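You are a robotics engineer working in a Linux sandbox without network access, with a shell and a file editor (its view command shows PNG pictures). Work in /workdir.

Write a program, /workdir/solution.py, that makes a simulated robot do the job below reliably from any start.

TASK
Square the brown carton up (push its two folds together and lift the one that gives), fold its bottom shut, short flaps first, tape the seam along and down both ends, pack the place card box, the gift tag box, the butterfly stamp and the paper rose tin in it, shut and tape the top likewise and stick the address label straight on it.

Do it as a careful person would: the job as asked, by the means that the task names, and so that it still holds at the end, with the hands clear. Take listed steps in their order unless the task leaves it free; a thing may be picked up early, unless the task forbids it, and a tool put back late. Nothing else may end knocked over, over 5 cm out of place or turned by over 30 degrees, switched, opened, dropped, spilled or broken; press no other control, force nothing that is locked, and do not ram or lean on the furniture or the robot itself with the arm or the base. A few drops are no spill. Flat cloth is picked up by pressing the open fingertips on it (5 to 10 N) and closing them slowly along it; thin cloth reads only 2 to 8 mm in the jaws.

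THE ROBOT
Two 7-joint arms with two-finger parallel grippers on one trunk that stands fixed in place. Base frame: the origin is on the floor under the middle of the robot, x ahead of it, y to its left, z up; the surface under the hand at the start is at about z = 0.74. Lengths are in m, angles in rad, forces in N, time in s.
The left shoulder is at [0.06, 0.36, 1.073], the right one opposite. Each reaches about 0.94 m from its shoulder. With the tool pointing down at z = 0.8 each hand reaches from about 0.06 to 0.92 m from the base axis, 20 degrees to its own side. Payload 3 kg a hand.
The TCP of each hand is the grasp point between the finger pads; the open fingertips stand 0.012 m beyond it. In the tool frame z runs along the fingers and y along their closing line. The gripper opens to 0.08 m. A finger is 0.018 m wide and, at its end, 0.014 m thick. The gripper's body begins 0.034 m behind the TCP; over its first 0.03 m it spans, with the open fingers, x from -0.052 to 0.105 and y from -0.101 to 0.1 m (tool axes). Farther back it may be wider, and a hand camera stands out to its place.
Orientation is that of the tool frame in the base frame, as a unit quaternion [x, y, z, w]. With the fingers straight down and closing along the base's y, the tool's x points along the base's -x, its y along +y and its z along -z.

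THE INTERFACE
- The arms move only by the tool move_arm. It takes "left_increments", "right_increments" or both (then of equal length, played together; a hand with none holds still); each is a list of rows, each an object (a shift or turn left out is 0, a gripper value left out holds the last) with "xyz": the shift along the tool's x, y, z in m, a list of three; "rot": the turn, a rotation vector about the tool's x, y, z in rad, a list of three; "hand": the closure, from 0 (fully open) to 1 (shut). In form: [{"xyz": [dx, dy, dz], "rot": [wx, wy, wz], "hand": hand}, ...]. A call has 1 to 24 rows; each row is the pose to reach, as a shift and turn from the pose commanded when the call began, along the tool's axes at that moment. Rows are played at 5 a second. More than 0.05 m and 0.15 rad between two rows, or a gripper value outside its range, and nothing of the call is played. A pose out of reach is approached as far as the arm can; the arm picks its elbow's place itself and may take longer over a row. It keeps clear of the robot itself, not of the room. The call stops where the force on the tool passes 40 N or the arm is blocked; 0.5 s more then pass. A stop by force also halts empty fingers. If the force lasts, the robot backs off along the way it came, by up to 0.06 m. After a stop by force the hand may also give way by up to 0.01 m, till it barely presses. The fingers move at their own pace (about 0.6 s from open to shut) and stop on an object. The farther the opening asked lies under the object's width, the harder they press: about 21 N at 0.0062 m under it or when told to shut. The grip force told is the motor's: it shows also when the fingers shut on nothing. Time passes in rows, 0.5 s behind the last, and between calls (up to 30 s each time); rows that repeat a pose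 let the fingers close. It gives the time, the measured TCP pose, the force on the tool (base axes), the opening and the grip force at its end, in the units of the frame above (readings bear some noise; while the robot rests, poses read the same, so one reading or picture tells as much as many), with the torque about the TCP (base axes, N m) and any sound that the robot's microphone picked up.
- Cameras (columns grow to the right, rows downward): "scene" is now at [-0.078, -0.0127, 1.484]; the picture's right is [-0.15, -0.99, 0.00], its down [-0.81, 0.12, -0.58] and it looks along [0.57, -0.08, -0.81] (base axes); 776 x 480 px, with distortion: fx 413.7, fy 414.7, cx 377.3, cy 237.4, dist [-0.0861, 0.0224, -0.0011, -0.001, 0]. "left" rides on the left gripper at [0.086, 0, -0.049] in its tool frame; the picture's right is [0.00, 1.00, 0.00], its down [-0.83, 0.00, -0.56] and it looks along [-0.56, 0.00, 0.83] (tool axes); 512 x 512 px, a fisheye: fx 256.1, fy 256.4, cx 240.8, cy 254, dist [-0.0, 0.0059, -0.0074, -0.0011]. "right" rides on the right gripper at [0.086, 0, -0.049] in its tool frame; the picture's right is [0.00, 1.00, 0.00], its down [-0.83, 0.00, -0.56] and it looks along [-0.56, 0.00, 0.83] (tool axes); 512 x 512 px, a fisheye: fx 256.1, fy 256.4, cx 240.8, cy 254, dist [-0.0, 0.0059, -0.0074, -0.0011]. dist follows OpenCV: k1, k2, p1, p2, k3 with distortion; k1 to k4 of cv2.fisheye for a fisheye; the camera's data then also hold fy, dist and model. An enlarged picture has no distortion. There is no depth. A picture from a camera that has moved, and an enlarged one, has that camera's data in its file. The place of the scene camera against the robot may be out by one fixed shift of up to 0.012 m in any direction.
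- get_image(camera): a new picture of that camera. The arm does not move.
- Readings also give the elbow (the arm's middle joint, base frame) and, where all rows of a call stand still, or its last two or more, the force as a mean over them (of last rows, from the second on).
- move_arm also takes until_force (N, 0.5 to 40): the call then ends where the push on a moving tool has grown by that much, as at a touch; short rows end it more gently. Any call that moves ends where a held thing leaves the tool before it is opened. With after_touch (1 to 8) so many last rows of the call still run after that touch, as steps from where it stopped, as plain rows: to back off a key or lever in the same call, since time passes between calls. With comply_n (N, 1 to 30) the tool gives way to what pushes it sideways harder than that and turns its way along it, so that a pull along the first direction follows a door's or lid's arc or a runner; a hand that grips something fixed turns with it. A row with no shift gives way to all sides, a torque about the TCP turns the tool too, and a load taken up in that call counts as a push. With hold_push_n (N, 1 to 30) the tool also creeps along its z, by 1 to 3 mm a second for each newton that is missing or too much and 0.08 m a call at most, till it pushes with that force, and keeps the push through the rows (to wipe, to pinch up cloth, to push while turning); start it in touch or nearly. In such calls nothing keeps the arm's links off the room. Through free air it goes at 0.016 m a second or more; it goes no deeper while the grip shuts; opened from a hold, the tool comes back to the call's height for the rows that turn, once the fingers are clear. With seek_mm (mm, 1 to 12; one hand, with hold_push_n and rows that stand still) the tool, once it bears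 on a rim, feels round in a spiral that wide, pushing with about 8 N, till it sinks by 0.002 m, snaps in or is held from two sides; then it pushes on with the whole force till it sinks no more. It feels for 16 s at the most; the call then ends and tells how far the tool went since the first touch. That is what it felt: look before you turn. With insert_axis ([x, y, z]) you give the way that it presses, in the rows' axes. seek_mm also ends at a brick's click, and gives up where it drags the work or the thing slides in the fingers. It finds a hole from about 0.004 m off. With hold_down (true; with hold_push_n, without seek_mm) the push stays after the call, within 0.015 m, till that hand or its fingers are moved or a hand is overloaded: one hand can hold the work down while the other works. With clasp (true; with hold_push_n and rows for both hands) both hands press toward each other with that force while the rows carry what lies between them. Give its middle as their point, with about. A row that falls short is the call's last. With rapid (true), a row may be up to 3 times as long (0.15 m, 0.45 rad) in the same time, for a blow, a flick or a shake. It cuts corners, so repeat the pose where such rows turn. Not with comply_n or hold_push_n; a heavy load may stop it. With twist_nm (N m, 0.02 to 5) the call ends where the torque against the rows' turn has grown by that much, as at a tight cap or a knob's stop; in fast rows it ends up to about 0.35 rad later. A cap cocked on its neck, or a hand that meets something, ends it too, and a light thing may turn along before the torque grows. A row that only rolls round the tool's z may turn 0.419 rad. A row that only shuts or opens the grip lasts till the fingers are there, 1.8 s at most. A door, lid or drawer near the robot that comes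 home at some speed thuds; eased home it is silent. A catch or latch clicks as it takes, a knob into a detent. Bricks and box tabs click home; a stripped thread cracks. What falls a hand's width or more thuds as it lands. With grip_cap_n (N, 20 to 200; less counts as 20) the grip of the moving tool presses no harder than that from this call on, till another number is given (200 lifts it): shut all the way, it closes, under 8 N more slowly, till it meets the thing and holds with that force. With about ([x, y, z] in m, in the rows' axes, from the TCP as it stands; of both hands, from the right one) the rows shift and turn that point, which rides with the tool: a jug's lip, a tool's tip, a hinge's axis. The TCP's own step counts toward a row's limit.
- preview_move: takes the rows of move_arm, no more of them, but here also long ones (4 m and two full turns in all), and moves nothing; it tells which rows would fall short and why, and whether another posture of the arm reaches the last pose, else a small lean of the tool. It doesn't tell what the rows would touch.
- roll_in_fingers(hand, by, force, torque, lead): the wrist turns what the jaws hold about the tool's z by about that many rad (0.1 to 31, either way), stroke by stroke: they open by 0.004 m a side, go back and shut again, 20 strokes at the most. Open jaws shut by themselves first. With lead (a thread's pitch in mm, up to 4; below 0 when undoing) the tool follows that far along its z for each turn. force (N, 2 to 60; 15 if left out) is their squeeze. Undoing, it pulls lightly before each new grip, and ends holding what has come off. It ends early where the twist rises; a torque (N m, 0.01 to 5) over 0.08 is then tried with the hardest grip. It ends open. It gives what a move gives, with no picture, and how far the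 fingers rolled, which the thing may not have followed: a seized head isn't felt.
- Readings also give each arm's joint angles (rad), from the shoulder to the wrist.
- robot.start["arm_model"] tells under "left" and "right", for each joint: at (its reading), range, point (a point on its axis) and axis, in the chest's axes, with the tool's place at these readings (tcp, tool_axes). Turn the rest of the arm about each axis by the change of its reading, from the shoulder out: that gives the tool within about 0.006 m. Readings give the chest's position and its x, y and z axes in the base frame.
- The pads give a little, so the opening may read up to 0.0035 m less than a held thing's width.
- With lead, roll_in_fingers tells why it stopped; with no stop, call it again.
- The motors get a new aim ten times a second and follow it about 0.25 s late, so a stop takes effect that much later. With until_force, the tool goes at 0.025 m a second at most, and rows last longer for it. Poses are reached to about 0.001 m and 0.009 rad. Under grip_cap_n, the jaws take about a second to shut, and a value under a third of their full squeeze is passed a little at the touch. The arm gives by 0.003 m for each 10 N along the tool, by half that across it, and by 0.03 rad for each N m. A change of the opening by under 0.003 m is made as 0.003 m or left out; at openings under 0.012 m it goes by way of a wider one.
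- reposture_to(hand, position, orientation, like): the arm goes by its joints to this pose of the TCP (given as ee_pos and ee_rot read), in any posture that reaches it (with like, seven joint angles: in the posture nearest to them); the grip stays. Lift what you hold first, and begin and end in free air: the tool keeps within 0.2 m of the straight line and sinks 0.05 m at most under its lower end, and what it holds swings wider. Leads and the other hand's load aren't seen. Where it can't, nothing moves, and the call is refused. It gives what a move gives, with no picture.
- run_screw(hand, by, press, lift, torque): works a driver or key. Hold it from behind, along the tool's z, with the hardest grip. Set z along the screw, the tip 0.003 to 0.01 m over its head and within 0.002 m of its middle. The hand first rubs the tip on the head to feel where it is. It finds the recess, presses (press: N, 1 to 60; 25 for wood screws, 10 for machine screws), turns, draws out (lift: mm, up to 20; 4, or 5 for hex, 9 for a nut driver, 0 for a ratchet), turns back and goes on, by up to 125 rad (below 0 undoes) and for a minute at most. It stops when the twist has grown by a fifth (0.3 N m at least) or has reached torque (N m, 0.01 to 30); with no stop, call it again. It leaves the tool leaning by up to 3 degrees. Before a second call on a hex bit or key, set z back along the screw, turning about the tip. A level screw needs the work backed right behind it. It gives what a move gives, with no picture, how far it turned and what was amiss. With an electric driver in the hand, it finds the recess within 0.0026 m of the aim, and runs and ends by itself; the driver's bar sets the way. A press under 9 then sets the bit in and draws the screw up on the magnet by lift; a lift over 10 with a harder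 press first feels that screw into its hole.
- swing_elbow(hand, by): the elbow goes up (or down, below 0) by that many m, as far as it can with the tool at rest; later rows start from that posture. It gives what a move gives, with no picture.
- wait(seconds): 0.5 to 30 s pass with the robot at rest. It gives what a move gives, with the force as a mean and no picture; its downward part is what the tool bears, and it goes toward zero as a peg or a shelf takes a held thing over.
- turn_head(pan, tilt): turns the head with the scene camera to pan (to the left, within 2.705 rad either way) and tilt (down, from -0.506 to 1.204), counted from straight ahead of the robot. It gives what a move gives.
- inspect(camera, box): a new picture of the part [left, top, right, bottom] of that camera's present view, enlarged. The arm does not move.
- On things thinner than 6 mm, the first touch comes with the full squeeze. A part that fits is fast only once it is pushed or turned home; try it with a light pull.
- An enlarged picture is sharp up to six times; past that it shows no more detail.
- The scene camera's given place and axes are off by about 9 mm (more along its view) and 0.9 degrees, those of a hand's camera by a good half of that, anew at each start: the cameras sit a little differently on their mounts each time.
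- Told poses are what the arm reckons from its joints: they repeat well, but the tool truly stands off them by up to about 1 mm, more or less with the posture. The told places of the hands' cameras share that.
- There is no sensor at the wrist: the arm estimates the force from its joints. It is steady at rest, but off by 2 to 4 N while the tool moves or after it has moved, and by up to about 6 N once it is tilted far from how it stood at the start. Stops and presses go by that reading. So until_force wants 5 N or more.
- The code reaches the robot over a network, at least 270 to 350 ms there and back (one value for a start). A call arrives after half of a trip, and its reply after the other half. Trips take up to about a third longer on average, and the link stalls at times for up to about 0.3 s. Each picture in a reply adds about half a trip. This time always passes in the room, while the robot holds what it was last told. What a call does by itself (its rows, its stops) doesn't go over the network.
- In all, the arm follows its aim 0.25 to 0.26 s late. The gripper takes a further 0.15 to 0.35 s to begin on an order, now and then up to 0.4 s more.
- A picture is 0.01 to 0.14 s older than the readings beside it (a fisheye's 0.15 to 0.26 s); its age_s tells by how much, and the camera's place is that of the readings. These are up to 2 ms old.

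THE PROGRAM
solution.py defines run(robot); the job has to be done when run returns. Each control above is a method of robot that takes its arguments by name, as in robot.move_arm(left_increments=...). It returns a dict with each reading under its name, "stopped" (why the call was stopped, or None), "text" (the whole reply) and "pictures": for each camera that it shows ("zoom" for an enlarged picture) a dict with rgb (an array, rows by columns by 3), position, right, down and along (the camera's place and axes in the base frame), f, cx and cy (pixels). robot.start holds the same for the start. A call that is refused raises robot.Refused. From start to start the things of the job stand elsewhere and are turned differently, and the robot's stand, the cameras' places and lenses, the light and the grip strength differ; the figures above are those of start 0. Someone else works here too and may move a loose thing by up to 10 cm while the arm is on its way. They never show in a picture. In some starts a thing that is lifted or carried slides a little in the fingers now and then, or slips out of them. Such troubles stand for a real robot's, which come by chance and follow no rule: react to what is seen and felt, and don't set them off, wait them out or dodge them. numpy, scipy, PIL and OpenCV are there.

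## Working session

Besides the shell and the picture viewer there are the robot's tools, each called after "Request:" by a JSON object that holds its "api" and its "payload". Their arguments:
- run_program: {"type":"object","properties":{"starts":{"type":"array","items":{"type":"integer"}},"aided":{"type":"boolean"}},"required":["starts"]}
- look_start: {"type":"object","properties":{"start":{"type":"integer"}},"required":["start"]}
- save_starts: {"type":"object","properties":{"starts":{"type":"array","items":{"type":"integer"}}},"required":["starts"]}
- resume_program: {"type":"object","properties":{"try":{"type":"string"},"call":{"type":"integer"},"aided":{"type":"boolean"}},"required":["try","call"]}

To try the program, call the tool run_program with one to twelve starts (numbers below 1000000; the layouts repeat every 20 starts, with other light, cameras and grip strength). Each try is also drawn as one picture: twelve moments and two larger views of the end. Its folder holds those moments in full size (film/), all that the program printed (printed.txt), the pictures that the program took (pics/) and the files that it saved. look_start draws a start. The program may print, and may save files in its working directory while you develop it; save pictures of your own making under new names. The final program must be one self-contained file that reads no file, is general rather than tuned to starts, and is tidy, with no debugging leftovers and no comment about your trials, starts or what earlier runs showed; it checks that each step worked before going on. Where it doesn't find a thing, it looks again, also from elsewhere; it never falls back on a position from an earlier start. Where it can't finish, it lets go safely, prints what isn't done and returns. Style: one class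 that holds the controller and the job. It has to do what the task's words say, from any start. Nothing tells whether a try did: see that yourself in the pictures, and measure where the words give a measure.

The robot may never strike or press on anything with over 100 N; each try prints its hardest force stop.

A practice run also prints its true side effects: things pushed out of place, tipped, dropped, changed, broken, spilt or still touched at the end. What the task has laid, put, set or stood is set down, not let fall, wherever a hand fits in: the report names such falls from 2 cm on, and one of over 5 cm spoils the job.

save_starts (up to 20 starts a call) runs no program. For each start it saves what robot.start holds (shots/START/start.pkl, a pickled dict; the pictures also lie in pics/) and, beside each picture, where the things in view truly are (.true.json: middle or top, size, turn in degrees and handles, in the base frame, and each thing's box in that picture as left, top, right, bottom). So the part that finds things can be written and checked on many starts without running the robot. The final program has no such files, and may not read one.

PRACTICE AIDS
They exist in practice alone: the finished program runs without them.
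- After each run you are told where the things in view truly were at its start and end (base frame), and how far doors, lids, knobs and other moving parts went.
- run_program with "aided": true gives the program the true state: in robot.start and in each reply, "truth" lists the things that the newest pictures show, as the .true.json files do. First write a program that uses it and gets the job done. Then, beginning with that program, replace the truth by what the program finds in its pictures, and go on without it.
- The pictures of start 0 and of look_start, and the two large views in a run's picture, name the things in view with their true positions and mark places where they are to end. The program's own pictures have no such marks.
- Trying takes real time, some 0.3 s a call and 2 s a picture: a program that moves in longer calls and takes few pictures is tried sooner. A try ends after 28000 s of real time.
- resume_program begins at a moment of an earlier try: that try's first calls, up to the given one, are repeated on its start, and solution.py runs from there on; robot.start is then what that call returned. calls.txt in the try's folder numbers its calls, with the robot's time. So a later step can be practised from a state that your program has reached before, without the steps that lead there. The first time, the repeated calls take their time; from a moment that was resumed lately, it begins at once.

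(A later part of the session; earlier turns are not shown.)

```bash
cd /workdir && wc -l src/* && cat src/00_head.py src/10_move.py
```

```text
  186 src/00_head.py
  114 src/10_move.py
   81 src/20_see.py
  141 src/22_find.py
   36 src/25_room.py
   93 src/30_poses.py
  210 src/40_carton.py
   95 src/50_tape.py
   27 src/60_pack.py
   17 src/90_run.py
 1000 total
"""Squares up, tapes, packs and labels a carton with two arms.

Lengths are in m and angles in degrees (joint angles in rad). A hand's pose is (position, Rotation) and a step
is {hand: pose}. A thing's place is (x, y, z, yaw), with z the level that it stands on. The carton's own frame
has y along its seam, so that x points away from the robot at a yaw of 0.
"""
import cv2
import numpy as np
from scipy.ndimage import map_coordinates
from scipy.optimize import least_squares
from scipy.spatial.transform import Rotation

X, Y, Z = np.eye(3)
SIDE = {'left': 1, 'right': -1}
AXES = ('right', 'down', 'along')
TABLE = 0.74
SHOULDER = np.array([0.06, 0.36, 1.073])  # the left one
END, FLANK = 0.113, 0.078  # half the carton's length and width
BOTTOM_UP, UPRIGHT = 0.127, 0.053  # how high the middle of its walls is, standing on its flaps or on its bottom
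HINGE, LID = 0.0465, 0.053  # how far the short flaps' creases and the shut flaps' faces are from that middle
SPREAD = 44  # how far long flaps lean out after they have been bent level
TIP, TIP_EDGE = np.array([0, 0, 0.0123]), np.array([0.0088, 0, 0.0123])  # in the tool frame


def unit(v):
    return np.asarray(v, float) / np.linalg.norm(v)


def turn(axis, angle):
    return Rotation.from_rotvec(unit(axis) * np.radians(angle))


def heading(yaw):
    return turn(Z, yaw).apply(X)


def wrap(angle, period=360):
    return (angle + period / 2) % period - period / 2


def frame(z, x):
    """The tool frame with its fingers along z and its camera toward x."""
    z = unit(z)
    x = unit(x - z * (x @ z))
    return Rotation.from_matrix(np.c_[x, np.cross(z, x), z])


DOWN = frame(-Z, -X)


def bring(part, point, attitude):
    """The pose that brings a part of the tool to a point."""
    return np.asarray(point, float) - attitude.apply(part), attitude


def apart(place, other):
    """The distance between places, with a degree of yaw counted as 2 mm."""
    return np.linalg.norm((place - other) * (1, 1, 0, 0.002), axis=-1)


def spot(place, points):
    """Points of a thing's frame in the base frame."""
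    return place[:3] + turn(Z, place[3]).apply(points)


def placed(place, step):
    """A step of a thing's frame in the base frame."""
    return {hand: (spot(place, point), turn(Z, place[3]) * attitude) for hand, (point, attitude) in step.items()}


def shifted(step, shift):
    return {hand: (point + shift, attitude) for hand, (point, attitude) in step.items()}


def edge(start, end, z, drop=0.0, count=8):
    """Outline rows (point, outward normal, height of the face below) of an edge with the thing on its left."""
    (x0, y0), (x1, y1) = start, end
    normal = unit([y1 - y0, x0 - x1, 0])
    return np.array([[x0 + (x1 - x0) * t, y0 + (y1 - y0) * t, z, *normal, drop]
                     for t in (np.arange(count) + 1) / (count + 1)])


def block(x0, x1, y0, y1, z, drop=0.0, count=8):
    corners = [(x0, y0), (x1, y0), (x1, y1), (x0, y1)]
    return np.vstack([edge(corners[i - 1], corners[i], z, drop, count) for i in range(4)])


def disc(x, y, radius, z, drop=0.0, count=24):
    normals = [heading(360 * k / count) for k in range(count)]
    return np.array([[x + radius * n[0], y + radius * n[1], z, *n, drop] for n in normals])


def lying(reach, *angles):
    """Corners of the carton on its side, for each angle of its end walls. Its middle counts where it is held."""
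    return [np.array([(x, y - 0.8 * up[1], 0.003 + z) + k * up for x in (-BOTTOM_UP, reach) for k in (0, 1)
                      for y, z in ((-END, 0), (END, 0), (-0.108, 0.006 * k - 0.003), (0.108, 0.006 * k - 0.003))])
            for up in (turn(X, -angle).apply(-0.15 * Y) for angle in angles)]


def standing(mid, fold):
    """Corners of the standing carton with its long flaps folded in by an angle, for each shear that it may have."""
    rim = (0.0765 - 0.075 * np.sin(np.radians(fold)), 0.108, mid + 0.051 + 0.075 * np.cos(np.radians(fold)))
    corners = [rim] + [(x, y, z) for x, y in ((FLANK, 0.108), (0.073, END)) for z in (0.002, mid + 0.05)]
    if fold <= 0:
        corners.append((0.072, END, mid + 0.122))
    return [np.array([(a * x, b * y + shear * a * x, z) for x, y, z in corners for a in (-1, 1) for b in (-1, 1)])
            for shear in (-0.04, 0, 0.04)]


def leaning(outline, angle):
    """An outline drawn on a sheet that rises along x at that angle."""
    rise = turn(Y, -angle)
    return np.c_[rise.apply(outline[:, :3]), rise.apply(outline[:, 3:6]), outline[:, 6]]


# What is looked for: its colour and its outline in its own frame.
LOOKS = {
    'flat carton': ('brown', np.vstack([
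        edge((0.127, -0.26), (0.127, 0.11), 0.011, 0.011, 14), edge((-0.127, 0.11), (-0.127, -0.26), 0.011, 0.011, 14),
        edge((0.05, 0.111), (-0.05, 0.111), 0.008, 0.008, 10), edge((-0.05, -0.261), (0.05, -0.261), 0.012, 0.008, 10)])),
    'gun': ('red', np.vstack([
        disc(0.1268, 0.026, 0.036, 0.054), edge((-0.055, -0.011), (0.07, -0.011), 0.04, 0.022),
        edge((0.07, 0.011), (-0.055, 0.011), 0.04, 0.022)])),
    'label': ('light', np.vstack([
        edge((-0.025, -0.038), (0.057, -0.038), 0.075), edge((0.057, -0.038), (0.057, 0.038), 0.075),
        edge((0.057, 0.038), (-0.025, 0.038), 0.075)])),
    'feeder': ('dark', block(-0.039, 0.079, -0.06, 0.06, 0.075, 0.075)),
    'board': ('dark', block(-0.095, 0.095, -0.13, 0.13, 0.006, 0.006)),
    'table edge': ('light', edge((0, 0.4), (0, -0.4), 0, count=40)),
    'leaflet': ('brown', leaning(np.vstack([
        disc(0.049, 0.104, 0.04, 0, count=12), block(0.006, 0.079, -0.146, -0.049, 0, count=3)]
        + [disc(0.138, y, 0.036, 0, count=10) for y in (0.15, 0.05, -0.05)]), 67)),
    'place card box': ('purple', block(-0.05, 0.05, -0.0275, 0.0275, 0.032, 0.032)),
    'gift tag box': ('green', block(-0.0425, 0.0425, -0.025, 0.025, 0.028, 0.028)),
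    'butterfly stamp': ('brown', block(-0.025, 0.025, -0.025, 0.025, 0.026, 0.022)),
    'paper rose tin': ('pink', disc(0, 0, 0.026, 0.032, 0.032)),
    'finger pads': ('dark', np.vstack([
        edge((0.0063, 0.041), (0.0063, 0.051), 0.0123, count=5), edge((-0.0055, 0.04), (0.0063, 0.04), 0.0123, count=5),
        edge((0.0063, -0.051), (0.0063, -0.041), 0.0123, count=5), edge((0.0063, -0.04), (-0.0055, -0.04), 0.0123, count=5)])),
}
# By how much each may be turned from where it is expected, and the least share of its outline that has to show.
SEARCH = {'flat carton': (40, 0.3), 'gun': (35, 0.45), 'label': (15, 0.6), 'feeder': (45, 0.35), 'board': (90, 0.35),
          'table edge': (15, 0.4), 'leaflet': (25, 0.15), 'place card box': (90, 0.35), 'gift tag box': (90, 0.22),
          'butterfly stamp': (45, 0.4), 'paper rose tin': (0, 0.35), 'carton': (30, 0.38)}
# Hue (degrees from red toward yellow) and the saturation from which a pixel counts fully.
HUES = {'brown': (31, 0.35), 'red': (0, 0.45), 'purple': (-94, 0.13), 'green': (90, 0.16), 'pink': (-24, 0.25)}

# What is packed, in order: its length, width and height.
GOODS = {'place card box': (0.1, 0.055, 0.032), 'gift tag box': (0.085, 0.05, 0.028),
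         'butterfly stamp': (0.05, 0.05, 0.026), 'paper rose tin': (0.052, 0.052, 0.032)}

# How each is packed: the hand's pitch, where it grips along the thing, and the thing's x and z in the carton.
# The hand fits in on the middle line only, and the short flaps swing in beside it, so the things are stacked.
STOWAGE = {'place card box': (30, 0.014, -0.012, 0.003), 'gift tag box': (25, 0, -0.012, 0.035),
           'butterfly stamp': (25, 0, -0.04, 0.063), 'paper rose tin': (10, 0, 0.016, 0.063)}

# How the carton is clasped for each quarter turn: its extent (x from, x to, z from, z to) about the middle of its
# walls, the point (x, z) on the end walls that is held, and the roll of the hands at the start.
STAND_UP = ((-0.127, 0.127, -0.078, 0.078), (-0.018, 0.045), -45)
LAY_DOWN = ((-0.078, 0.078, -0.127, 0.053), (-0.045, 0.018), -45)
SET_UPRIGHT = ((-0.127, 0.053, -0.078, 0.078), (-0.052, 0.046), -90)
# The hand's tilt and grasp point, in the gun's frame, at which the palm keeps the heavy nose from sinking.
GUN_HELD = (34.2, (0.057, 0, 0.0378))
HANDLE = 0.022
ROLLER = np.array([0.2357, -0.0314, 0.029])

# Joint angles to aim for, from the shoulder out.
AT_REST = (-1.58, 0.59, 1.7, 2.04, -0.62, 1.26, 0.37)
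AT_GUN = (-1.66, 0.85, 1.66, 2.63, -1.37, 0.85, -2.11)

# The room that things take, as blocks (x from, x to, y from, y to, height) in their own frames.
BULK = {
    'gun': [(-0.063, 0.08, -0.012, 0.012, 0.044), (0.075, 0.179, 0.004, 0.048, 0.058),
            (0.09, 0.164, -0.012, 0.064, 0.058), (0.105, 0.149, -0.026, 0.078, 0.058), (0.16, 0.247, -0.044, 0.0, 0.056)],
    'feeder': [(-0.057, 0.079, -0.06, 0.06, 0.077)],
    'board': [(-0.095, 0.095, -0.13, 0.13, 0.006)],
    'table edge': [(-1, 0, -1, 1, 0)],
    'leaflet': [(0.014 * k, 0.2, -0.21, 0.21, 0.033 * (k + 1)) for k in range(8)],
    **{name: [(-a / 2, a / 2, -b / 2, b / 2, c)] for name, (a, b, c) in GOODS.items()},
}
# The hand and the wrist as balls (x, y, z, radius) in the tool frame.
HAND = np.array([(0, y, 0, 0.012) for y in (-0.025, 0.025)]
                + [(0, y, z, 0.026) for y in (-0.08, -0.04, 0, 0.04, 0.08) for z in (-0.057, -0.084)]
                + [(-0.036, 0, -0.055, 0.018), (0.09, 0, -0.065, 0.023)]
                + [(0, 0, -z, 0.045) for z in (0.13, 0.17, 0.21, 0.25)])


class CartonPacker:
    def __init__(self, robot):
        self.robot = robot
        self.state = dict(robot.start)
        self.aim = {hand: self.pose(hand) for hand in SIDE}
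        self.places = {}
        self.whites = {}
        self.mounts = {camera: (np.zeros(3), Rotation.identity()) for camera in ('scene', *SIDE)}
        self.shapes = []
        self.held = {}
        self.roller = ROLLER
        self.scene = None

    # ------------------------------------------------------------------ moving

    def call(self, control, **arguments):
        try:
            reply = getattr(self.robot, control)(**arguments)
        except self.robot.Refused as refusal:
            raise RuntimeError(f'{control} was refused: {refusal}') from refusal
        self.state.update(reply)
        return reply

    def pose(self, hand):
        return np.array(self.state[f'{hand}_ee_pos']), Rotation.from_quat(self.state[f'{hand}_ee_rot'])

    def force(self, hand):
        return np.array(self.state[f'{hand}_force'])

    def gap(self, hand):
        return self.state[f'{hand}_finger_gap']

    def arrived(self, hand):
        """Whether the hand is at its aim, allowing for how far the arm gives under load."""
        (point, attitude), (aim, aimed) = self.pose(hand), self.aim[hand]
        return (np.linalg.norm(point - aim) < 0.006 + np.linalg.norm(self.force(hand)) / 2200
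                and (attitude.inv() * aimed).magnitude() < 0.08)

    def move(self, *steps, pace=0.045, gap=None, dwell=0, **options):
        """Goes through the steps in straight lines, pace m a row. Returns False if until_force ended it."""
        hands = [hand for hand in SIDE if any(hand in step for step in steps)]
        last, rows = {hand: self.aim[hand] for hand in hands}, []
        for step in steps:
            goal = {**last, **step}
            ways = {hand: (goal[hand][0] - point, (attitude.inv() * goal[hand][1]).as_rotvec())
                    for hand, (point, attitude) in last.items()}
            count = max(1, *(int(np.ceil(max(np.linalg.norm(shift) / pace, np.linalg.norm(spin) / 0.14)))
                             for shift, spin in ways.values()))
            rows += [{hand: (last[hand][0] + shift * k / count, last[hand][1] * Rotation.from_rotvec(spin * k / count))
                      for hand, (shift, spin) in ways.items()} for k in range(1, count + 1)]
            last = goal
        rows += [last] * dwell
        closure = {} if gap is None else {'hand': 1 - gap / 0.08}
        for first in range(0, len(rows), 24):
            batch, increments = rows[first:first + 24], {}
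            for hand in hands:
                origin, back = self.aim[hand][0], self.aim[hand][1].inv()
                increments[f'{hand}_increments'] = [
                    {'xyz': back.apply(row[hand][0] - origin).tolist(), 'rot': (back * row[hand][1]).as_rotvec().tolist(),
                     **closure} for row in batch]
            stopped = self.call('move_arm', **increments, **options)['stopped']
            self.aim.update(batch[-1])
            short = [hand for hand in hands if not self.arrived(hand)]
            if stopped or short:
                self.aim.update({hand: self.pose(hand) for hand in hands})
                if stopped and 'until_force' in options:
                    return False
                raise RuntimeError(stopped or f'the {short[0]} hand fell short of its pose')
        return True

    def shift(self, hands, by, **options):
        return self.move(shifted({hand: self.aim[hand] for hand in hands}, by), **options)

    def grip(self, hand, gap, **options):
        self.move({hand: self.aim[hand]}, gap=gap, dwell=3, **options)

    def press(self, hand, direction, force, most):
        """Goes on along a direction until the hand is pushed back with that force, and tells how far it went."""
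        free, gone = self.force(hand), 0.0
        while (missing := force - (free - self.force(hand)) @ direction) > 0:
            if gone > most:
                raise RuntimeError(f'the {hand} hand found nothing to press on')
            stride = np.clip(missing / 2200, 0.0008, 0.003)
            self.shift([hand], stride * direction)
            gone += stride
        return gone

    def repose(self, step, like):
        """Takes a step through free air by the joints, into the posture nearest to the given one."""
        for hand, (point, attitude) in step.items():
            stopped = self.call('reposture_to', hand=hand, position=point.tolist(),
                                orientation=attitude.as_quat().tolist(), like=list(like))['stopped']
            self.aim[hand] = self.pose(hand)
            if stopped:
                raise RuntimeError(stopped)

    def rise(self, hands, height):
        self.move({hand: (np.append(self.aim[hand][0][:2], max(self.aim[hand][0][2], height)), self.aim[hand][1])
                   for hand in hands})

    def rest(self, hands=tuple(SIDE)):
        """Takes the empty hands up and to the sides, out of the scene camera's view of the work."""
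        hands = [hand for hand in hands if hand not in self.held]
        if not hands:
            return
        self.rise(hands, 1.08)
        homes = {hand: (np.array([0.6, 0.4 * SIDE[hand], 1.08]), DOWN) for hand in hands}
        self.move({hand: (homes[hand][0], self.aim[hand][1]) for hand in hands})
        for hand in hands:
            if np.abs(np.array(self.state[f'{hand}_joint angles']) - AT_REST).max() > 0.6:
                self.repose({hand: homes[hand]}, AT_REST)
        self.move(homes)
```

```bash
cd /workdir && cat src/20_see.py src/22_find.py
```

```text
    # ------------------------------------------------------------------ seeing

    @staticmethod
    def project(picture, points):
        """Columns and rows at which points of the base frame show."""
        rays = points - picture['position']
        x, y, z = (rays @ picture[axis] for axis in AXES)
        k = picture.get('dist')
        if picture.get('model') == 'fisheye':
            r = np.hypot(x, y) + 1e-9
            t = np.arctan2(r, z)
            t2 = t * t
            gain = t * (1 + t2 * (k[0] + t2 * (k[1] + t2 * (k[2] + t2 * k[3])))) / r
            x, y = x * gain, y * gain
        else:
            x, y = x / np.maximum(z, 1e-3), y / np.maximum(z, 1e-3)
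            if k is not None:
                r2 = np.minimum(x * x + y * y, 2.0)
                gain = 1 + r2 * (k[0] + r2 * (k[1] + r2 * k[4]))
                x, y = (x * gain + 2 * k[2] * x * y + k[3] * (r2 + 2 * x * x),
                        y * gain + k[2] * (r2 + 2 * y * y) + 2 * k[3] * x * y)
        return np.array([picture['cx'] + picture['f'] * x, picture['cy'] + picture.get('fy', picture['f']) * y])

    def sample(self, picture, image, points):
        columns, rows = self.project(picture, points)
        return map_coordinates(image, [rows, columns], order=1, mode='nearest')

    def white_of(self, picture):
        """The colour that the table has in this picture."""
        grid = np.array([[x, y, TABLE] for x in np.arange(0.35, 0.85, 0.01) for y in np.arange(-0.7, 0.7, 0.01)])
        columns, rows = np.round(self.project(picture, grid)).astype(int)
        height, width = picture['rgb'].shape[:2]
        seen = (columns >= 0) & (columns < width) & (rows >= 0) & (rows < height)
        pixels = picture['rgb'][rows[seen], columns[seen]].astype(np.float32)
        pixels = pixels[(pixels.max(1) < 252) & (pixels.min(1) > 0.72 * pixels.max(1))]
        return np.median(pixels[pixels.sum(1) >= np.median(pixels.sum(1))], axis=0)

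    @staticmethod
    def layer(picture, colour):
        """An image that rises by about 1 across the border of a patch of that colour."""
        rgb = cv2.GaussianBlur(picture['rgb'].astype(np.float32), (0, 0), 0.7) / picture['white']
        value = rgb.mean(2)
        if colour in ('light', 'dark'):
            light = np.log(value + 0.25) / 0.6
            return light if colour == 'light' else -light
        hue, saturation = HUES[colour]
        red, green, blue = np.moveaxis(rgb, 2, 0)
        chroma = (red - (green + blue) / 2 + 0.866j * (green - blue)) * np.exp(-1j * np.radians(hue)) / (value + 0.1)
        return np.clip((chroma.real - 1.6 * np.abs(chroma.imag)) / saturation, 0, 1)

    def fit(self, picture, look, place, span, step=0.008):
        """Moves an outline within span of a place, in ever finer steps, to where it borders its colour best.

        Returns that place and the share of the outline that the picture bears out."""
        colour, outline = look
        image = self.layer(picture, colour)
        place, span = np.array(place, float), np.array(span, float)
        radius = np.hypot(outline[:, 0], outline[:, 1]).max()
        pixel = np.linalg.norm(place[:3] + outline[:, :3].mean(0) - picture['position']) / picture['f']
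        slack = max(min(step, 0.005), pixel)

        def scores(places, depth):
            spin = np.exp(1j * np.radians(places[:, 3:]))
            points = (outline[:, 0] + 1j * outline[:, 1]) * spin + places[:, :1] + 1j * places[:, 1:2]
            normals = (outline[:, 3] + 1j * outline[:, 4]) * spin
            facing = ((complex(*picture['position'][:2]) - points) / normals).real > 0
            points = np.dstack([points.real, points.imag, outline[:, 2] - facing * outline[:, 6] + places[:, 2:3]])
            normals = depth * np.dstack([normals.real, normals.imag, outline[:, 5] + 0 * normals.real])
            rise = self.sample(picture, image, points - normals) - self.sample(picture, image, points + normals)
            return np.clip(rise, -1, 1).mean(1)

        while step > 0.0002:
            steps = np.array([step, step, step, np.degrees(step / radius)])
            axes = [np.arange(-n, n + 1) * s for n, s in zip(np.ceil(span / steps - 1e-6), steps)]
            places = place + np.stack(np.meshgrid(*axes), -1).reshape(-1, 4)
            batches = np.array_split(places, len(places) // 4000 + 1)
            depths = {max(0.8 * step, pixel), max(0.8 * step, slack)}
            place = places[np.argmax(np.concatenate([sum(scores(batch, depth) for depth in depths) for batch in batches]))]
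            span, step = np.where(span > 0, 1.5 * steps, 0), step / 2
        return place, scores(place[None], max(0.003, 2 * pixel))[0]

    def look(self, camera, near=None):
        """A picture with its camera's place put right; the scene camera's is enlarged if a place is given."""
        if near is None:
            picture = dict(self.call('get_image', camera=camera)['pictures'][camera])
        else:
            columns, rows = self.project(self.scene, near[:3] + 0.1 * Z)
            height, width = self.scene['rgb'].shape[:2]
            left, top = int(np.clip(columns - 150, 0, width - 300)), int(np.clip(rows - 110, 0, height - 220))
            picture = dict(self.call('inspect', camera=camera, box=[left, top, left + 300, top + 220])['pictures']['zoom'])
        shift, spin = self.mounts[camera]
        picture['position'] = picture['position'] + (self.pose(camera)[1].apply(shift) if camera in SIDE else shift)
        picture.update({axis: spin.apply(picture[axis]) for axis in AXES})
        if camera not in self.whites:
            self.whites[camera] = self.white_of(picture)
        picture['white'] = self.whites[camera]
        if camera == 'scene' and near is None:
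            self.scene = picture
        return picture

    def silhouette(self, picture, corners):
        """The outline that the carton shows in a picture if it has these corners."""
        place, rows = self.places['carton'], []
        eye = turn(Z, -place[3]).apply(picture['position'] - place[:3])
        ring = corners[cv2.convexHull(np.float32(self.project(picture, spot(place, corners)).T), returnPoints=False).ravel()]
        for start, end in zip(ring, np.roll(ring, -1, axis=0)):
            normal = unit(np.cross(end - start, start - eye))
            normal *= np.sign(normal @ (start - corners.mean(0)))
            count = int(np.linalg.norm(end - start) / 0.012)
            rows += [[*point, *normal, 0] for point in np.linspace(start, end, count + 2)[1:-1]]
        return 'brown', np.array(rows)

    def see(self, name, picture, reach=0.12, shown=1.0):
        """Finds a thing near where it was, else within reach of there. Tells whether it shows.

        shown is the share of it that is expected to be in view."""
        turned, least = SEARCH[name]
        looks = [self.silhouette(picture, shape) for shape in self.shapes] if name == 'carton' else [LOOKS[name]]

        def near(place):
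            return max((self.fit(picture, look, place, (0.015, 0.015, 0, min(turned, 8)), 0.005) for look in looks),
                       key=lambda fitted: fitted[1])

        place, score = near(self.places[name])
        if score < 0.65:
            look = looks[len(looks) // 2]
            step = 0.005 + 0.045 * np.hypot(look[1][:, 0], look[1][:, 1]).max()
            other, better = near(self.fit(picture, look, self.places[name], (reach, reach, 0, turned), step)[0])
            if better > score + 0.03:
                place, score = other, better
        if score >= least * shown:
            self.places[name] = place
        return score >= least * shown

    def view(self, hand, name):
        """The step from which a hand's camera looks down on a thing."""
        middle = spot(self.places[name], LOOKS[name][1][:, :3].mean(0) if name in LOOKS else (0, 0, 0))
        return {hand: (np.array([max(middle[0] + 0.03, 0.42), middle[1], 0.94 if name in LOOKS else 1.1]), DOWN)}

    def find(self, name):
        """Finds a thing with the scene camera, and failing that with the hands drawn aside or from above."""
        if self.see(name, self.look('scene', self.places[name])):
            return self.places[name]
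        self.rest()
        if not self.see(name, self.look('scene'), 0.2):
            hand = 'left' if self.places[name][1] > 0.05 else 'right'
            self.move(shifted(self.view(hand, name), 0.12 * Z))
            shows = self.see(name, self.look(hand), 0.2)
            self.rest()
            if not shows:
                raise RuntimeError(f'the {name} is not to be seen')
        return self.places[name]

    def calibrate_hand(self, hand):
        """Finds how a hand's camera sits on its mount from where the open fingers' pads show."""
        picture, (point, attitude) = self.look(hand), self.pose(hand)
        picture.update({axis: attitude.inv().apply(picture[axis]) for axis in AXES},
                       position=attitude.inv().apply(picture['position'] - point))
        place, score = self.fit(picture, LOOKS['finger pads'], np.zeros(4), (0.014, 0.011, 0.014, 0), 0.001)
        if score < 0.6:
            raise RuntimeError(f'the {hand} finger pads do not show')
        self.mounts[hand] = (self.mounts[hand][0] - place[:3], Rotation.identity())

    def calibrate_scene(self, names):
        """Shifts and turns the scene camera until it shows these things where the hands' cameras found them."""
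        picture, true, shown = self.look('scene'), [], []
        for name in names:
            place, score = self.fit(picture, LOOKS[name], self.places[name], (0.04, 0.04, 0, 3), 0.005)
            if score >= SEARCH[name][1]:
                points = LOOKS[name][1][::4, :3] if name not in GOODS else [(0, 0, GOODS[name][2])] * 3
                true.append(spot(self.places[name], points))
                shown.append(self.project(picture, spot(place, points)))

        def misses(mount):
            moved = {**picture, **{axis: Rotation.from_rotvec(mount[3:]).apply(picture[axis]) for axis in AXES},
                     'position': picture['position'] + mount[:3]}
            return np.append(self.project(moved, np.vstack(true)) - np.hstack(shown), mount / 0.012)

        mount = least_squares(misses, np.zeros(6), x_scale=0.01, loss='soft_l1').x
        self.mounts['scene'] = (mount[:3], Rotation.from_rotvec(mount[3:]))

    def sweep(self):
        """Finds all things in one picture of the scene, each where it belongs beside the flat carton."""
        picture, missing = self.look('scene'), []
        self.places['flat carton'] = np.array([0.5, 0.1, TABLE, 0])
        for name, beside, offset, reach in (
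                ('flat carton', 'flat carton', (0, 0, 0), 0.3), ('gun', 'flat carton', (-0.05, -0.38, 0), 0.2),
                ('feeder', 'flat carton', (0, -0.56, 0), 0.22), ('board', 'flat carton', (0.07, 0.33, 0), 0.2),
                ('leaflet', 'flat carton', (0.24, -0.05, 0), 0.16), ('table edge', 'flat carton', (-0.17, 0, 0), 0.1),
                *((name, 'board', (0, 0, 0.006), 0.2) for name in GOODS)):
            self.places[name] = np.append(self.places[beside][:3] + offset, 0)
            if not self.see(name, picture, reach):
                missing.append(name)
        self.places['label'] = max((self.fit(picture, LOOKS['label'], self.places['feeder'] + (0, 0, 0, quarter),
                                             (0.02, 0.02, 0, 12), 0.005) for quarter in (-90, 0, 90)),
                                   key=lambda found: found[1])[0]
        return missing

    def survey(self):
        """Finds all things from afar, measures them from close by and calibrates the cameras."""
        self.call('turn_head', pan=0.0, tilt=0.95)
        self.rest()
        missing = self.sweep()
        for name in missing:
            self.find(name)
        views = {**self.view('left', 'board'), **self.view('right', 'gun')}
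        self.move({hand: (np.append(point[:2], 1.08), DOWN) for hand, (point, _) in views.items()}, views, gap=0.08)
        measured = []
        for hand, names in (('left', ('board', *GOODS)), ('right', ('gun', 'label'))):
            self.calibrate_hand(hand)
            picture = self.look(hand)
            measured += [name for name in names if self.see(name, picture, 0.12)]
        self.move(shifted(views, 0.1 * Z), self.view('right', 'flat carton'))
        if self.see('flat carton', self.look('right')):
            measured.append('flat carton')
        self.rest()
        self.calibrate_scene(measured)
        picture = self.look('scene')
        for name in set(self.places) - set(measured):
            self.see(name, picture, 0.04)
        self.places['feeder'] = self.places['label']
```

```bash
cd /workdir && cat src/25_room.py src/30_poses.py src/40_carton.py
```

```text
    # ------------------------------------------------------------------ finding room

    @staticmethod
    def swept(steps):
        """The balls that the hands fill in these steps."""
        return np.vstack([np.c_[point + attitude.apply(HAND[:, :3]), HAND[:, 3]]
                          for step in steps for point, attitude in step.values()])

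    @staticmethod
    def beads(outline):
        return np.c_[outline[:, :3], np.zeros(len(outline))]

    def around_carton(self):
        return [name for name in BULK if name in self.places and name != 'table edge']

    def room(self, balls, places, names):
        """How far balls of a thing's frame stay from the named things (0.03 at most), for each of its places."""
        least = np.full(len(places), 0.03)
        for name in names:
            there = self.places[name]
            origins = (places[:, 0] - there[0] + 1j * (places[:, 1] - there[1])) * np.exp(-1j * np.radians(there[3]))
            spins = np.exp(1j * np.radians(places[:, 3] - there[3]))
            for x0, x1, y0, y1, height in BULK[name]:
                over = np.maximum(TABLE + balls[:, 2] - there[2] - height, 0)
                low = over - balls[:, 3] < 0.03
                if low.any():
                    points = origins[:, None] + spins[:, None] * (balls[low, 0] + 1j * balls[low, 1])
                    beside = np.abs(points - np.clip(points.real, x0, x1) - 1j * np.clip(points.imag, y0, y1))
                    least = np.minimum(least, (np.hypot(beside, over[low]) - balls[low, 3]).min(1))
        return least

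    @staticmethod
    def grid(place, x, y, yaw):
        """All places that lie off a place by one of the offsets each in x, y and yaw."""
        return place + np.stack(np.meshgrid(x, y, 0, yaw), -1).reshape(-1, 4)

    # ------------------------------------------------------------------ steps, in the frame of the thing worked on

    @staticmethod
    def inward(hand, point, tilt, roll=0):
        """The fingertips' edge at a point, the fingers tilted from straight down toward the other hand."""
        side = SIDE[hand]
        return bring(TIP_EDGE, point, turn(Y, roll) * turn(X, -side * tilt) * frame(-Z, -side * Y))

    def on_flat(self, height):
        """Both hands on top of the flat carton."""
        return {'left': self.inward('left', (0, 0.09, height - 0.0045), 0),
                'right': self.inward('right', (0, -0.225, height), 0)}

    def at_folds(self, angle, squeeze, right_tilt=8, left_angle=0, left_tilt=8, shift=0):
        """The fingertips in the two folds, the right one raised by an angle round the crease between them."""
        crease = np.array([0, shift - 0.11, 0.0037])
        return {'left': self.inward('left', crease + turn(X, left_angle).apply(Y) * (0.22 - squeeze), left_tilt),
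                'right': self.inward('right', crease - turn(X, -angle).apply(Y) * (0.15 - squeeze), right_tilt)}

    def raising(self):
        return [self.at_folds(*row) for row in (
            (1.1, -0.009), (1.1, 0.009), (6, 0.009), (12, 0.007), (20, 0.004), (30, 0.002),
            (40, 0.0015, 20, 3, 30, -0.01), (52, 0.0015, 19, 6, 48, -0.025), (65, 0.0015, 12, 8, 58, -0.04),
            (78, 0.002, 6, 9, 63, -0.05), (92, 0.0035, 0, 9, 65, -0.05))]

    def clasp(self, hold, angle, gap, lift=0.0):
        """Both hands at the end walls of a carton that has rolled by an angle and is lifted off the table."""
        (x0, x1, z0, z1), (x, z), roll = hold
        spin = turn(Y, angle)
        height = lift - spin.apply([(a, 0, b) for a in (x0, x1) for b in (z0, z1)])[:, 2].min()
        point = spin.apply((x, 0, z)) + height * Z
        return {hand: self.inward(hand, point + side * (END + gap) * Y, 83, roll + angle) for hand, side in SIDE.items()}

    @staticmethod
    def at_short_flaps(hinge, angle, radius, tilt, face=1):
        """The inner finger of each open hand on the outer (1) or inner (-1) face of a short flap."""
        step = {}
        for hand, side in SIDE.items():
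            attitude = turn(X, -side * tilt) * DOWN
            along, normal = turn(X, side * angle).apply([Z, side * face * Y])
            rim = min((TIP - side * y * Y for y in (0.04, 0.054)), key=lambda part: attitude.apply(part) @ normal)
            middle = TIP - side * 0.047 * Y
            lead = 0.003 + attitude.apply(middle - rim) @ normal
            step[hand] = bring(middle, (0, side * 0.11, hinge) + radius * along + lead * normal, attitude)
        return step

    @staticmethod
    def at_long_flaps(hinge, angle, radius, tilt, face=1):
        """The left hand on the far long flap and the right hand on the near one."""
        step = {}
        for hand, side in SIDE.items():
            along, normal = turn(Y, -side * angle).apply([Z, side * face * X])
            lead = 0.003 + 0.0088 * abs(np.cos(np.radians(angle + tilt)))
            step[hand] = bring(TIP, (side * 0.076, 0, hinge + 0.004) + radius * along + lead * normal,
                               turn(Y, side * tilt) * DOWN)
        return step

    @staticmethod
    def beside_long_flaps(hinge, spread):
        """The fingers just outside the edges of the long flaps, which lean out by an angle."""
        reach = 0.101 + 0.076 * np.sin(np.radians(spread))
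        return {hand: bring(TIP, (side * reach, 0, hinge + 0.043), DOWN) for hand, side in SIDE.items()}

    @staticmethod
    def at_corners(diagonal, height, gap):
        """Two opposite corners of the carton, each between the half-open fingers of a hand."""
        step = {}
        for hand, side in SIDE.items():
            corner, out = side * np.array([diagonal * FLANK, END, 0]), side * unit((diagonal, 1, 0))
            step[hand] = bring(TIP, corner + (gap - 0.0162) * out + height * Z, frame(-Z, out))
        return step

    @staticmethod
    def on_seam(top):
        return {'left': bring(0 * TIP, (0, 0.07, top), turn(X, -25) * frame(-Z, Y))}

    @staticmethod
    def at_gun(tilt, point):
        """The right hand on the gun's handle, its camera toward the nose."""
        return {'right': (np.array(point, float), turn(Y, -tilt) * frame(-Z, X))}

    @staticmethod
    def at_goods(name):
        """The left hand across a thing, pitched so that its camera stays above the carton's wall."""
        pitch, along, _, _ = STOWAGE[name]
        return {'left': (np.array([along, 0, GOODS[name][2] - 0.003]), turn(Y, -pitch) * frame(-Z, X))}

    def with_roller(self, along, height, lean):
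        """The right hand with the gun's roller over the seam, at a distance right of the middle."""
        gun = turn(X, lean) * Rotation.from_matrix(np.c_[-Z, Y, X])
        point, attitude = self.at_gun(*GUN_HELD)['right']
        return {'right': ((0, -along, height) + gun.apply(point - self.roller), gun * attitude)}

    # ------------------------------------------------------------------ squaring up and turning over

    def play(self, place, *steps, **options):
        return self.move(*(placed(place, step) for step in steps), **options)

    def hover(self, place, step, height, gap):
        """Comes down from the height at which the hands travel to some way above a step."""
        goal = placed(place, shifted(step, height * Z))
        self.rise(goal, 1.05)
        self.move({hand: (np.append(point[:2], max(point[2], 1.05)), attitude) for hand, (point, attitude) in goal.items()},
                  gap=gap)
        self.move(goal)

    def approach(self, name, step, height, gap):
        """Hovers over a thing and looks whether it is still there; if not, finds it anew and comes again."""
        for _ in range(4):
            place = self.places[name]
            self.hover(place, step, height, gap)
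            if self.see(name, self.look('scene', place), shown=0.5) and apart(self.places[name], place) < 0.014:
                self.places[name] = place
                return place
            self.rest()
            self.find(name)
        raise RuntimeError(f'the {name} does not stay in one place')

    def room_to_square(self, places):
        hands = self.swept(self.raising() + [shifted(self.clasp(STAND_UP, 0, 0.02), y * Y) for y in (-0.055, -0.08)])
        card = self.beads(block(-0.127, 0.127, -0.26, 0.11, 0, count=14))
        walls = self.beads(block(-0.06, 0.06, -0.26, 0.11, 0, count=3))
        return np.min([self.room(hands, places, self.around_carton()), self.room(card, places, self.around_carton()) + 0.002,
                       self.room(walls, places, ['table edge'])], axis=0)

    def slide_flat(self):
        """Slides the flat carton, if need be, to where both hands have room and reach to square it up."""
        for _ in range(3):
            place = self.places['flat carton']
            places = self.grid(place, np.arange(-10, 11) * 0.01, np.arange(-16, 17) * 0.005, np.arange(-9, 10) * 5)
            strain = np.maximum(np.abs(places[:, 3] - 4) - 14, 0) / 500 + np.maximum(np.abs(places[:, 0] - 0.51) - 0.09, 0) / 3
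            way = apart(places, place)
            merit = np.minimum(self.room_to_square(places), 0.013) - strain - 0.03 * way
            if merit[way.argmin()] > merit.max() - 0.003:
                return
            if apart(self.approach('flat carton', self.on_flat(0.0125), 0.07, 0), place) == 0:
                self.play(place, self.on_flat(0.017), pace=0.02)
                self.play(place, self.on_flat(0.0085), pace=0.003)
                self.play(places[merit.argmax()], self.on_flat(0.0085), pace=0.005)
                self.shift(SIDE, 0.02 * Z, pace=0.01)
                self.rest()
                self.places['flat carton'] = places[merit.argmax()]
                self.find('flat carton')

    def squeeze(self, place):
        """How hard the two hands press toward each other."""
        return (self.force('left') - self.force('right')) @ heading(place[3] + 90) / 2

    def open_folds(self):
        """Pushes the folds together and lifts the right one. It gives only if the push is level with its crease."""
        for offset in (0, -0.001, 0.001, -0.002, 0):
            self.slide_flat()
            steps = [{**step, **shifted({'right': step['right']}, offset * Z)} for step in self.raising()[:6]]
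            place = self.places['flat carton']
            if apart(self.approach('flat carton', steps[0], 0.07, 0.048), place) > 0:
                continue
            self.play(place, shifted(steps[0], 0.015 * Z), pace=0.03)
            self.play(place, steps[0], pace=0.004)
            free = self.squeeze(place)
            self.play(place, steps[1], pace=0.005)
            self.play(place, *steps[2:], pace=0.005)
            if 2.5 < self.squeeze(place) - free < 13:
                return place
            if self.squeeze(place) - free > 13:
                self.play(place, *steps[4::-1], pace=0.005)
            self.rest()
            self.find('flat carton')
        raise RuntimeError('neither fold gives')

    def square_up(self):
        """Opens the flat carton and bends its walls on past upright, as the card springs back."""
        place, steps = self.open_folds(), self.raising()
        self.play(place, *steps[6:], pace=0.01)
        left = {'left': steps[-1]['left']}
        self.play(place, shifted(left, (0, 0.02, 0.002)), pace=0.004)
        self.play(place, shifted(left, (0, 0.04, 0.04)), shifted(left, (0, 0.1, 0.2)))
        bending = [(angle, np.interp(angle, (106, 127), (0.0035, 0.002)), -3) for angle in (99, 106, 113, 120, 127, 133)]
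        easing = [(angle, (angle - 100) * 4e-5, 0) for angle in (125, 115, 105, 95, 84)]
        for rows in (bending, easing):
            self.play(place, *({'right': self.at_folds(*row, shift=-0.05)['right']} for row in rows), pace=0.01)
        self.shift(['right'], 0.02 * Z, pace=0.006)
        self.shift(['right'], 0.1 * Z - 0.05 * Y)
        self.leave(np.append(spot(place, (0, -0.065, 0)), place[3]), lying(BOTTOM_UP, 87, 83, 79, 75))
        self.find('carton')

    def leave(self, place, shapes):
        """Takes the hands away and looks whether the carton has the place and one of the shapes that it should."""
        self.rest()
        self.places['carton'], self.shapes = place, shapes
        if apart(self.find('carton'), place) < 0.014:
            self.places['carton'] = place

    def station(self, mid, *steps):
        """The place with the most room to fold and tape the carton at, and to take these steps too."""
        top = mid + LID
        turning = [placed(np.array([0, 0, 0, yaw]), self.at_corners(diagonal, top - 0.025, 0.02))
                   for diagonal, yaws in ((1, (0, 50, 100)), (-1, (-80, -40, 0))) for yaw in yaws]
        folding = [self.beside_long_flaps(mid + HINGE, SPREAD if mid == UPRIGHT else 0)]
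        taping = [self.with_roller(0.113, top, 50), self.with_roller(0.13, top - 0.055, 80)]
        places = self.grid(np.array([0, 0, TABLE, -15]), np.arange(0.4, 0.585, 0.005), np.arange(-0.07, 0.24, 0.005), 0)
        things = self.around_carton()
        room = np.min([self.room(self.swept(turning + folding + list(steps)), places, things),
                       self.room(self.swept(taping), places, set(things) - {'gun'}),
                       self.room(self.beads(disc(0, 0, 0.137, 0, count=48)), places, things),
                       self.room(self.beads(disc(0, 0, 0.118, 0)), places, ['table edge'])], axis=0)
        return places[np.argmax(np.minimum(room, 0.02) - 0.05 * np.linalg.norm(places[:, :2] - (0.51, 0.05), axis=1))]

    def roll_over(self, hold, goal, shapes):
        """Clasps the carton by its end walls, rolls it by a quarter turn away from the robot and sets it down."""
        place = self.approach('carton', self.clasp(hold, 0, 0.03), 0.06, 0.04)
        self.play(place, self.clasp(hold, 0, 0.02), pace=0.012)
        free = self.squeeze(place)
        self.play(place, self.clasp(hold, 0, -0.0035), pace=0.004)
        if self.squeeze(place) - free < 2.5:
            raise RuntimeError('the carton is not between the hands')
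        self.play(place, self.clasp(hold, 0, -0.0035, 0.025), pace=0.008)
        self.move(*(placed(place + (goal - place) * angle / 90, self.clasp(hold, angle, -0.0035, 0.025))
                    for angle in range(6, 91, 6)))
        self.play(goal, self.clasp(hold, 90, -0.0035), pace=0.004)
        self.play(goal, self.clasp(hold, 90, 0.015), pace=0.005)
        self.play(goal, self.clasp(hold, 90, 0.02, 0.06), pace=0.03)
        self.play(goal, self.clasp(hold, 90, 0.05, 0.2))
        self.leave(goal, shapes)

    def stand_up(self):
        gun = self.places['gun']
        self.places['gun'] = self.gun_stand()
        goal = self.station(BOTTOM_UP, self.clasp(STAND_UP, 90, 0.015), self.clasp(LAY_DOWN, 0, 0.015))
        self.places['gun'] = gun
        self.roll_over(STAND_UP, goal, standing(BOTTOM_UP, 0))

    def turn_over(self):
        """Lays the carton on its side and then stands it on its taped bottom."""
        places = self.grid(self.places['carton'], np.arange(-8, 13) * 0.01, np.arange(-8, 9) * 0.01, np.arange(-2, 7) * 5)
        hands = self.swept([self.clasp(LAY_DOWN, 90, 0.015), self.clasp(SET_UPRIGHT, 0, 0.015)])
        room = np.min([self.room(hands, places, self.around_carton()),
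                       self.room(self.beads(block(-0.127, 0.053, -END, END, 0)), places, self.around_carton()),
                       self.room(self.beads(block(-0.06, 0.053, -END, END, 0)), places, ['table edge'])], axis=0)
        strain = np.linalg.norm((places - (0.55, 0.05, TABLE, -5)) * (1, 0.5, 0, 0.003), axis=1)
        self.roll_over(LAY_DOWN, places[np.argmax(np.minimum(room, 0.02) - 0.06 * strain)], lying(LID, 87.5, 90))
        self.roll_over(SET_UPRIGHT, self.station(UPRIGHT, self.clasp(SET_UPRIGHT, 90, 0.015)), standing(UPRIGHT, 0))

    def turn_round(self, mid):
        """Turns the shut carton end for end, in two goes, between fingers that stand round two opposite corners."""
        station, height = self.places['carton'], mid + LID - 0.025
        for diagonal, yaw, onward in ((1, 100, -80), (-1, 0, 0)):
            place = self.approach('carton', self.at_corners(diagonal, height, 0.014), 0.06, 0.05)
            goal = station + (0, 0, 0, yaw)
            self.play(place, self.at_corners(diagonal, height, 0.014), pace=0.02)
            self.play(place, self.at_corners(diagonal, height, 0.0005), pace=0.004)
            self.move(*(placed(place + (goal - place) * k / 20, self.at_corners(diagonal, height, 0.0005))
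                        for k in range(1, 21)))
            self.play(goal, self.at_corners(diagonal, height, 0.014), pace=0.004)
            self.play(goal, self.at_corners(diagonal, height + 0.06, 0.014), pace=0.02)
            self.leave(station + (0, 0, 0, onward), self.shapes)

    # ------------------------------------------------------------------ the flaps

    def fold_short_flaps(self, hinge, most):
        """Bends the short flaps right down to the end walls, from where they spring back to about level."""
        start = self.at_short_flaps(hinge, -14, 0.055, 30)
        place = self.approach('carton', start, 0.09, 0.08)
        self.play(place, start, pace=0.03)
        for angles in ((0, 30, 60, 90, 110, 125, 140), (150, 160, 168, most, most), (160, 140, 120, 100, 80)):
            self.play(place, *(self.at_short_flaps(hinge, angle, np.interp(angle, (0, 90), (0.055, 0.038)),
                                                   np.clip(165 - angle, -3, 30)) for angle in angles), pace=0.007)
        self.play(place, shifted(self.at_short_flaps(hinge, 0, 0.055, 30), 0.1 * Z))
        return place

    def fold_long_flaps(self, place, hinge, spread):
        """Folds the long flaps down from how far they lean out. Returns False if they catch on the short ones."""
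        def fold(*angles, **options):
            return self.play(place, *(self.at_long_flaps(hinge, angle, np.interp(angle, (0, 90), (0.052, 0.037)),
                                                         min(15 + 0.3 * angle, 30)) for angle in angles), pace=0.006, **options)

        start = self.beside_long_flaps(hinge, spread)
        self.hover(place, start, 0.06, 0.032)
        self.play(place, start, pace=0.02)
        free = fold(0, 15, 30, 45, until_force=18)
        if free:
            fold(60, 75, 92)
            self.play(place, self.at_long_flaps(hinge, 30, 0.06, 24), pace=0.01)
        self.play(place, shifted(self.at_long_flaps(hinge, -10, 0.06, 15), 0.05 * Z))
        return free

    def fold_flaps(self, mid, spread):
        for most in (175, 180, 184):
            place = self.fold_short_flaps(mid + HINGE, most)
            if self.fold_long_flaps(place, mid + HINGE, spread):
                return self.leave(place, standing(mid, 42))
        raise RuntimeError('the long flaps catch on the short ones')

    def spread_flaps(self):
        """Bends the long top flaps outward, so that a hand fits in between."""
        hinge = UPRIGHT + HINGE
        start = self.at_long_flaps(hinge, 14, 0.06, 30, -1)
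        place = self.approach('carton', start, 0.08, 0.032)
        self.play(place, start, pace=0.02)
        self.play(place, *(self.at_long_flaps(hinge, angle, 0.06, 30 + angle / 4, -1) for angle in range(0, -91, -15)),
                  pace=0.007)
        self.play(place, *(self.at_long_flaps(hinge, angle, 0.06, 10, -1) for angle in (-65, -40, -15)), pace=0.01)
        self.leave(place, standing(UPRIGHT, -SPREAD))
```

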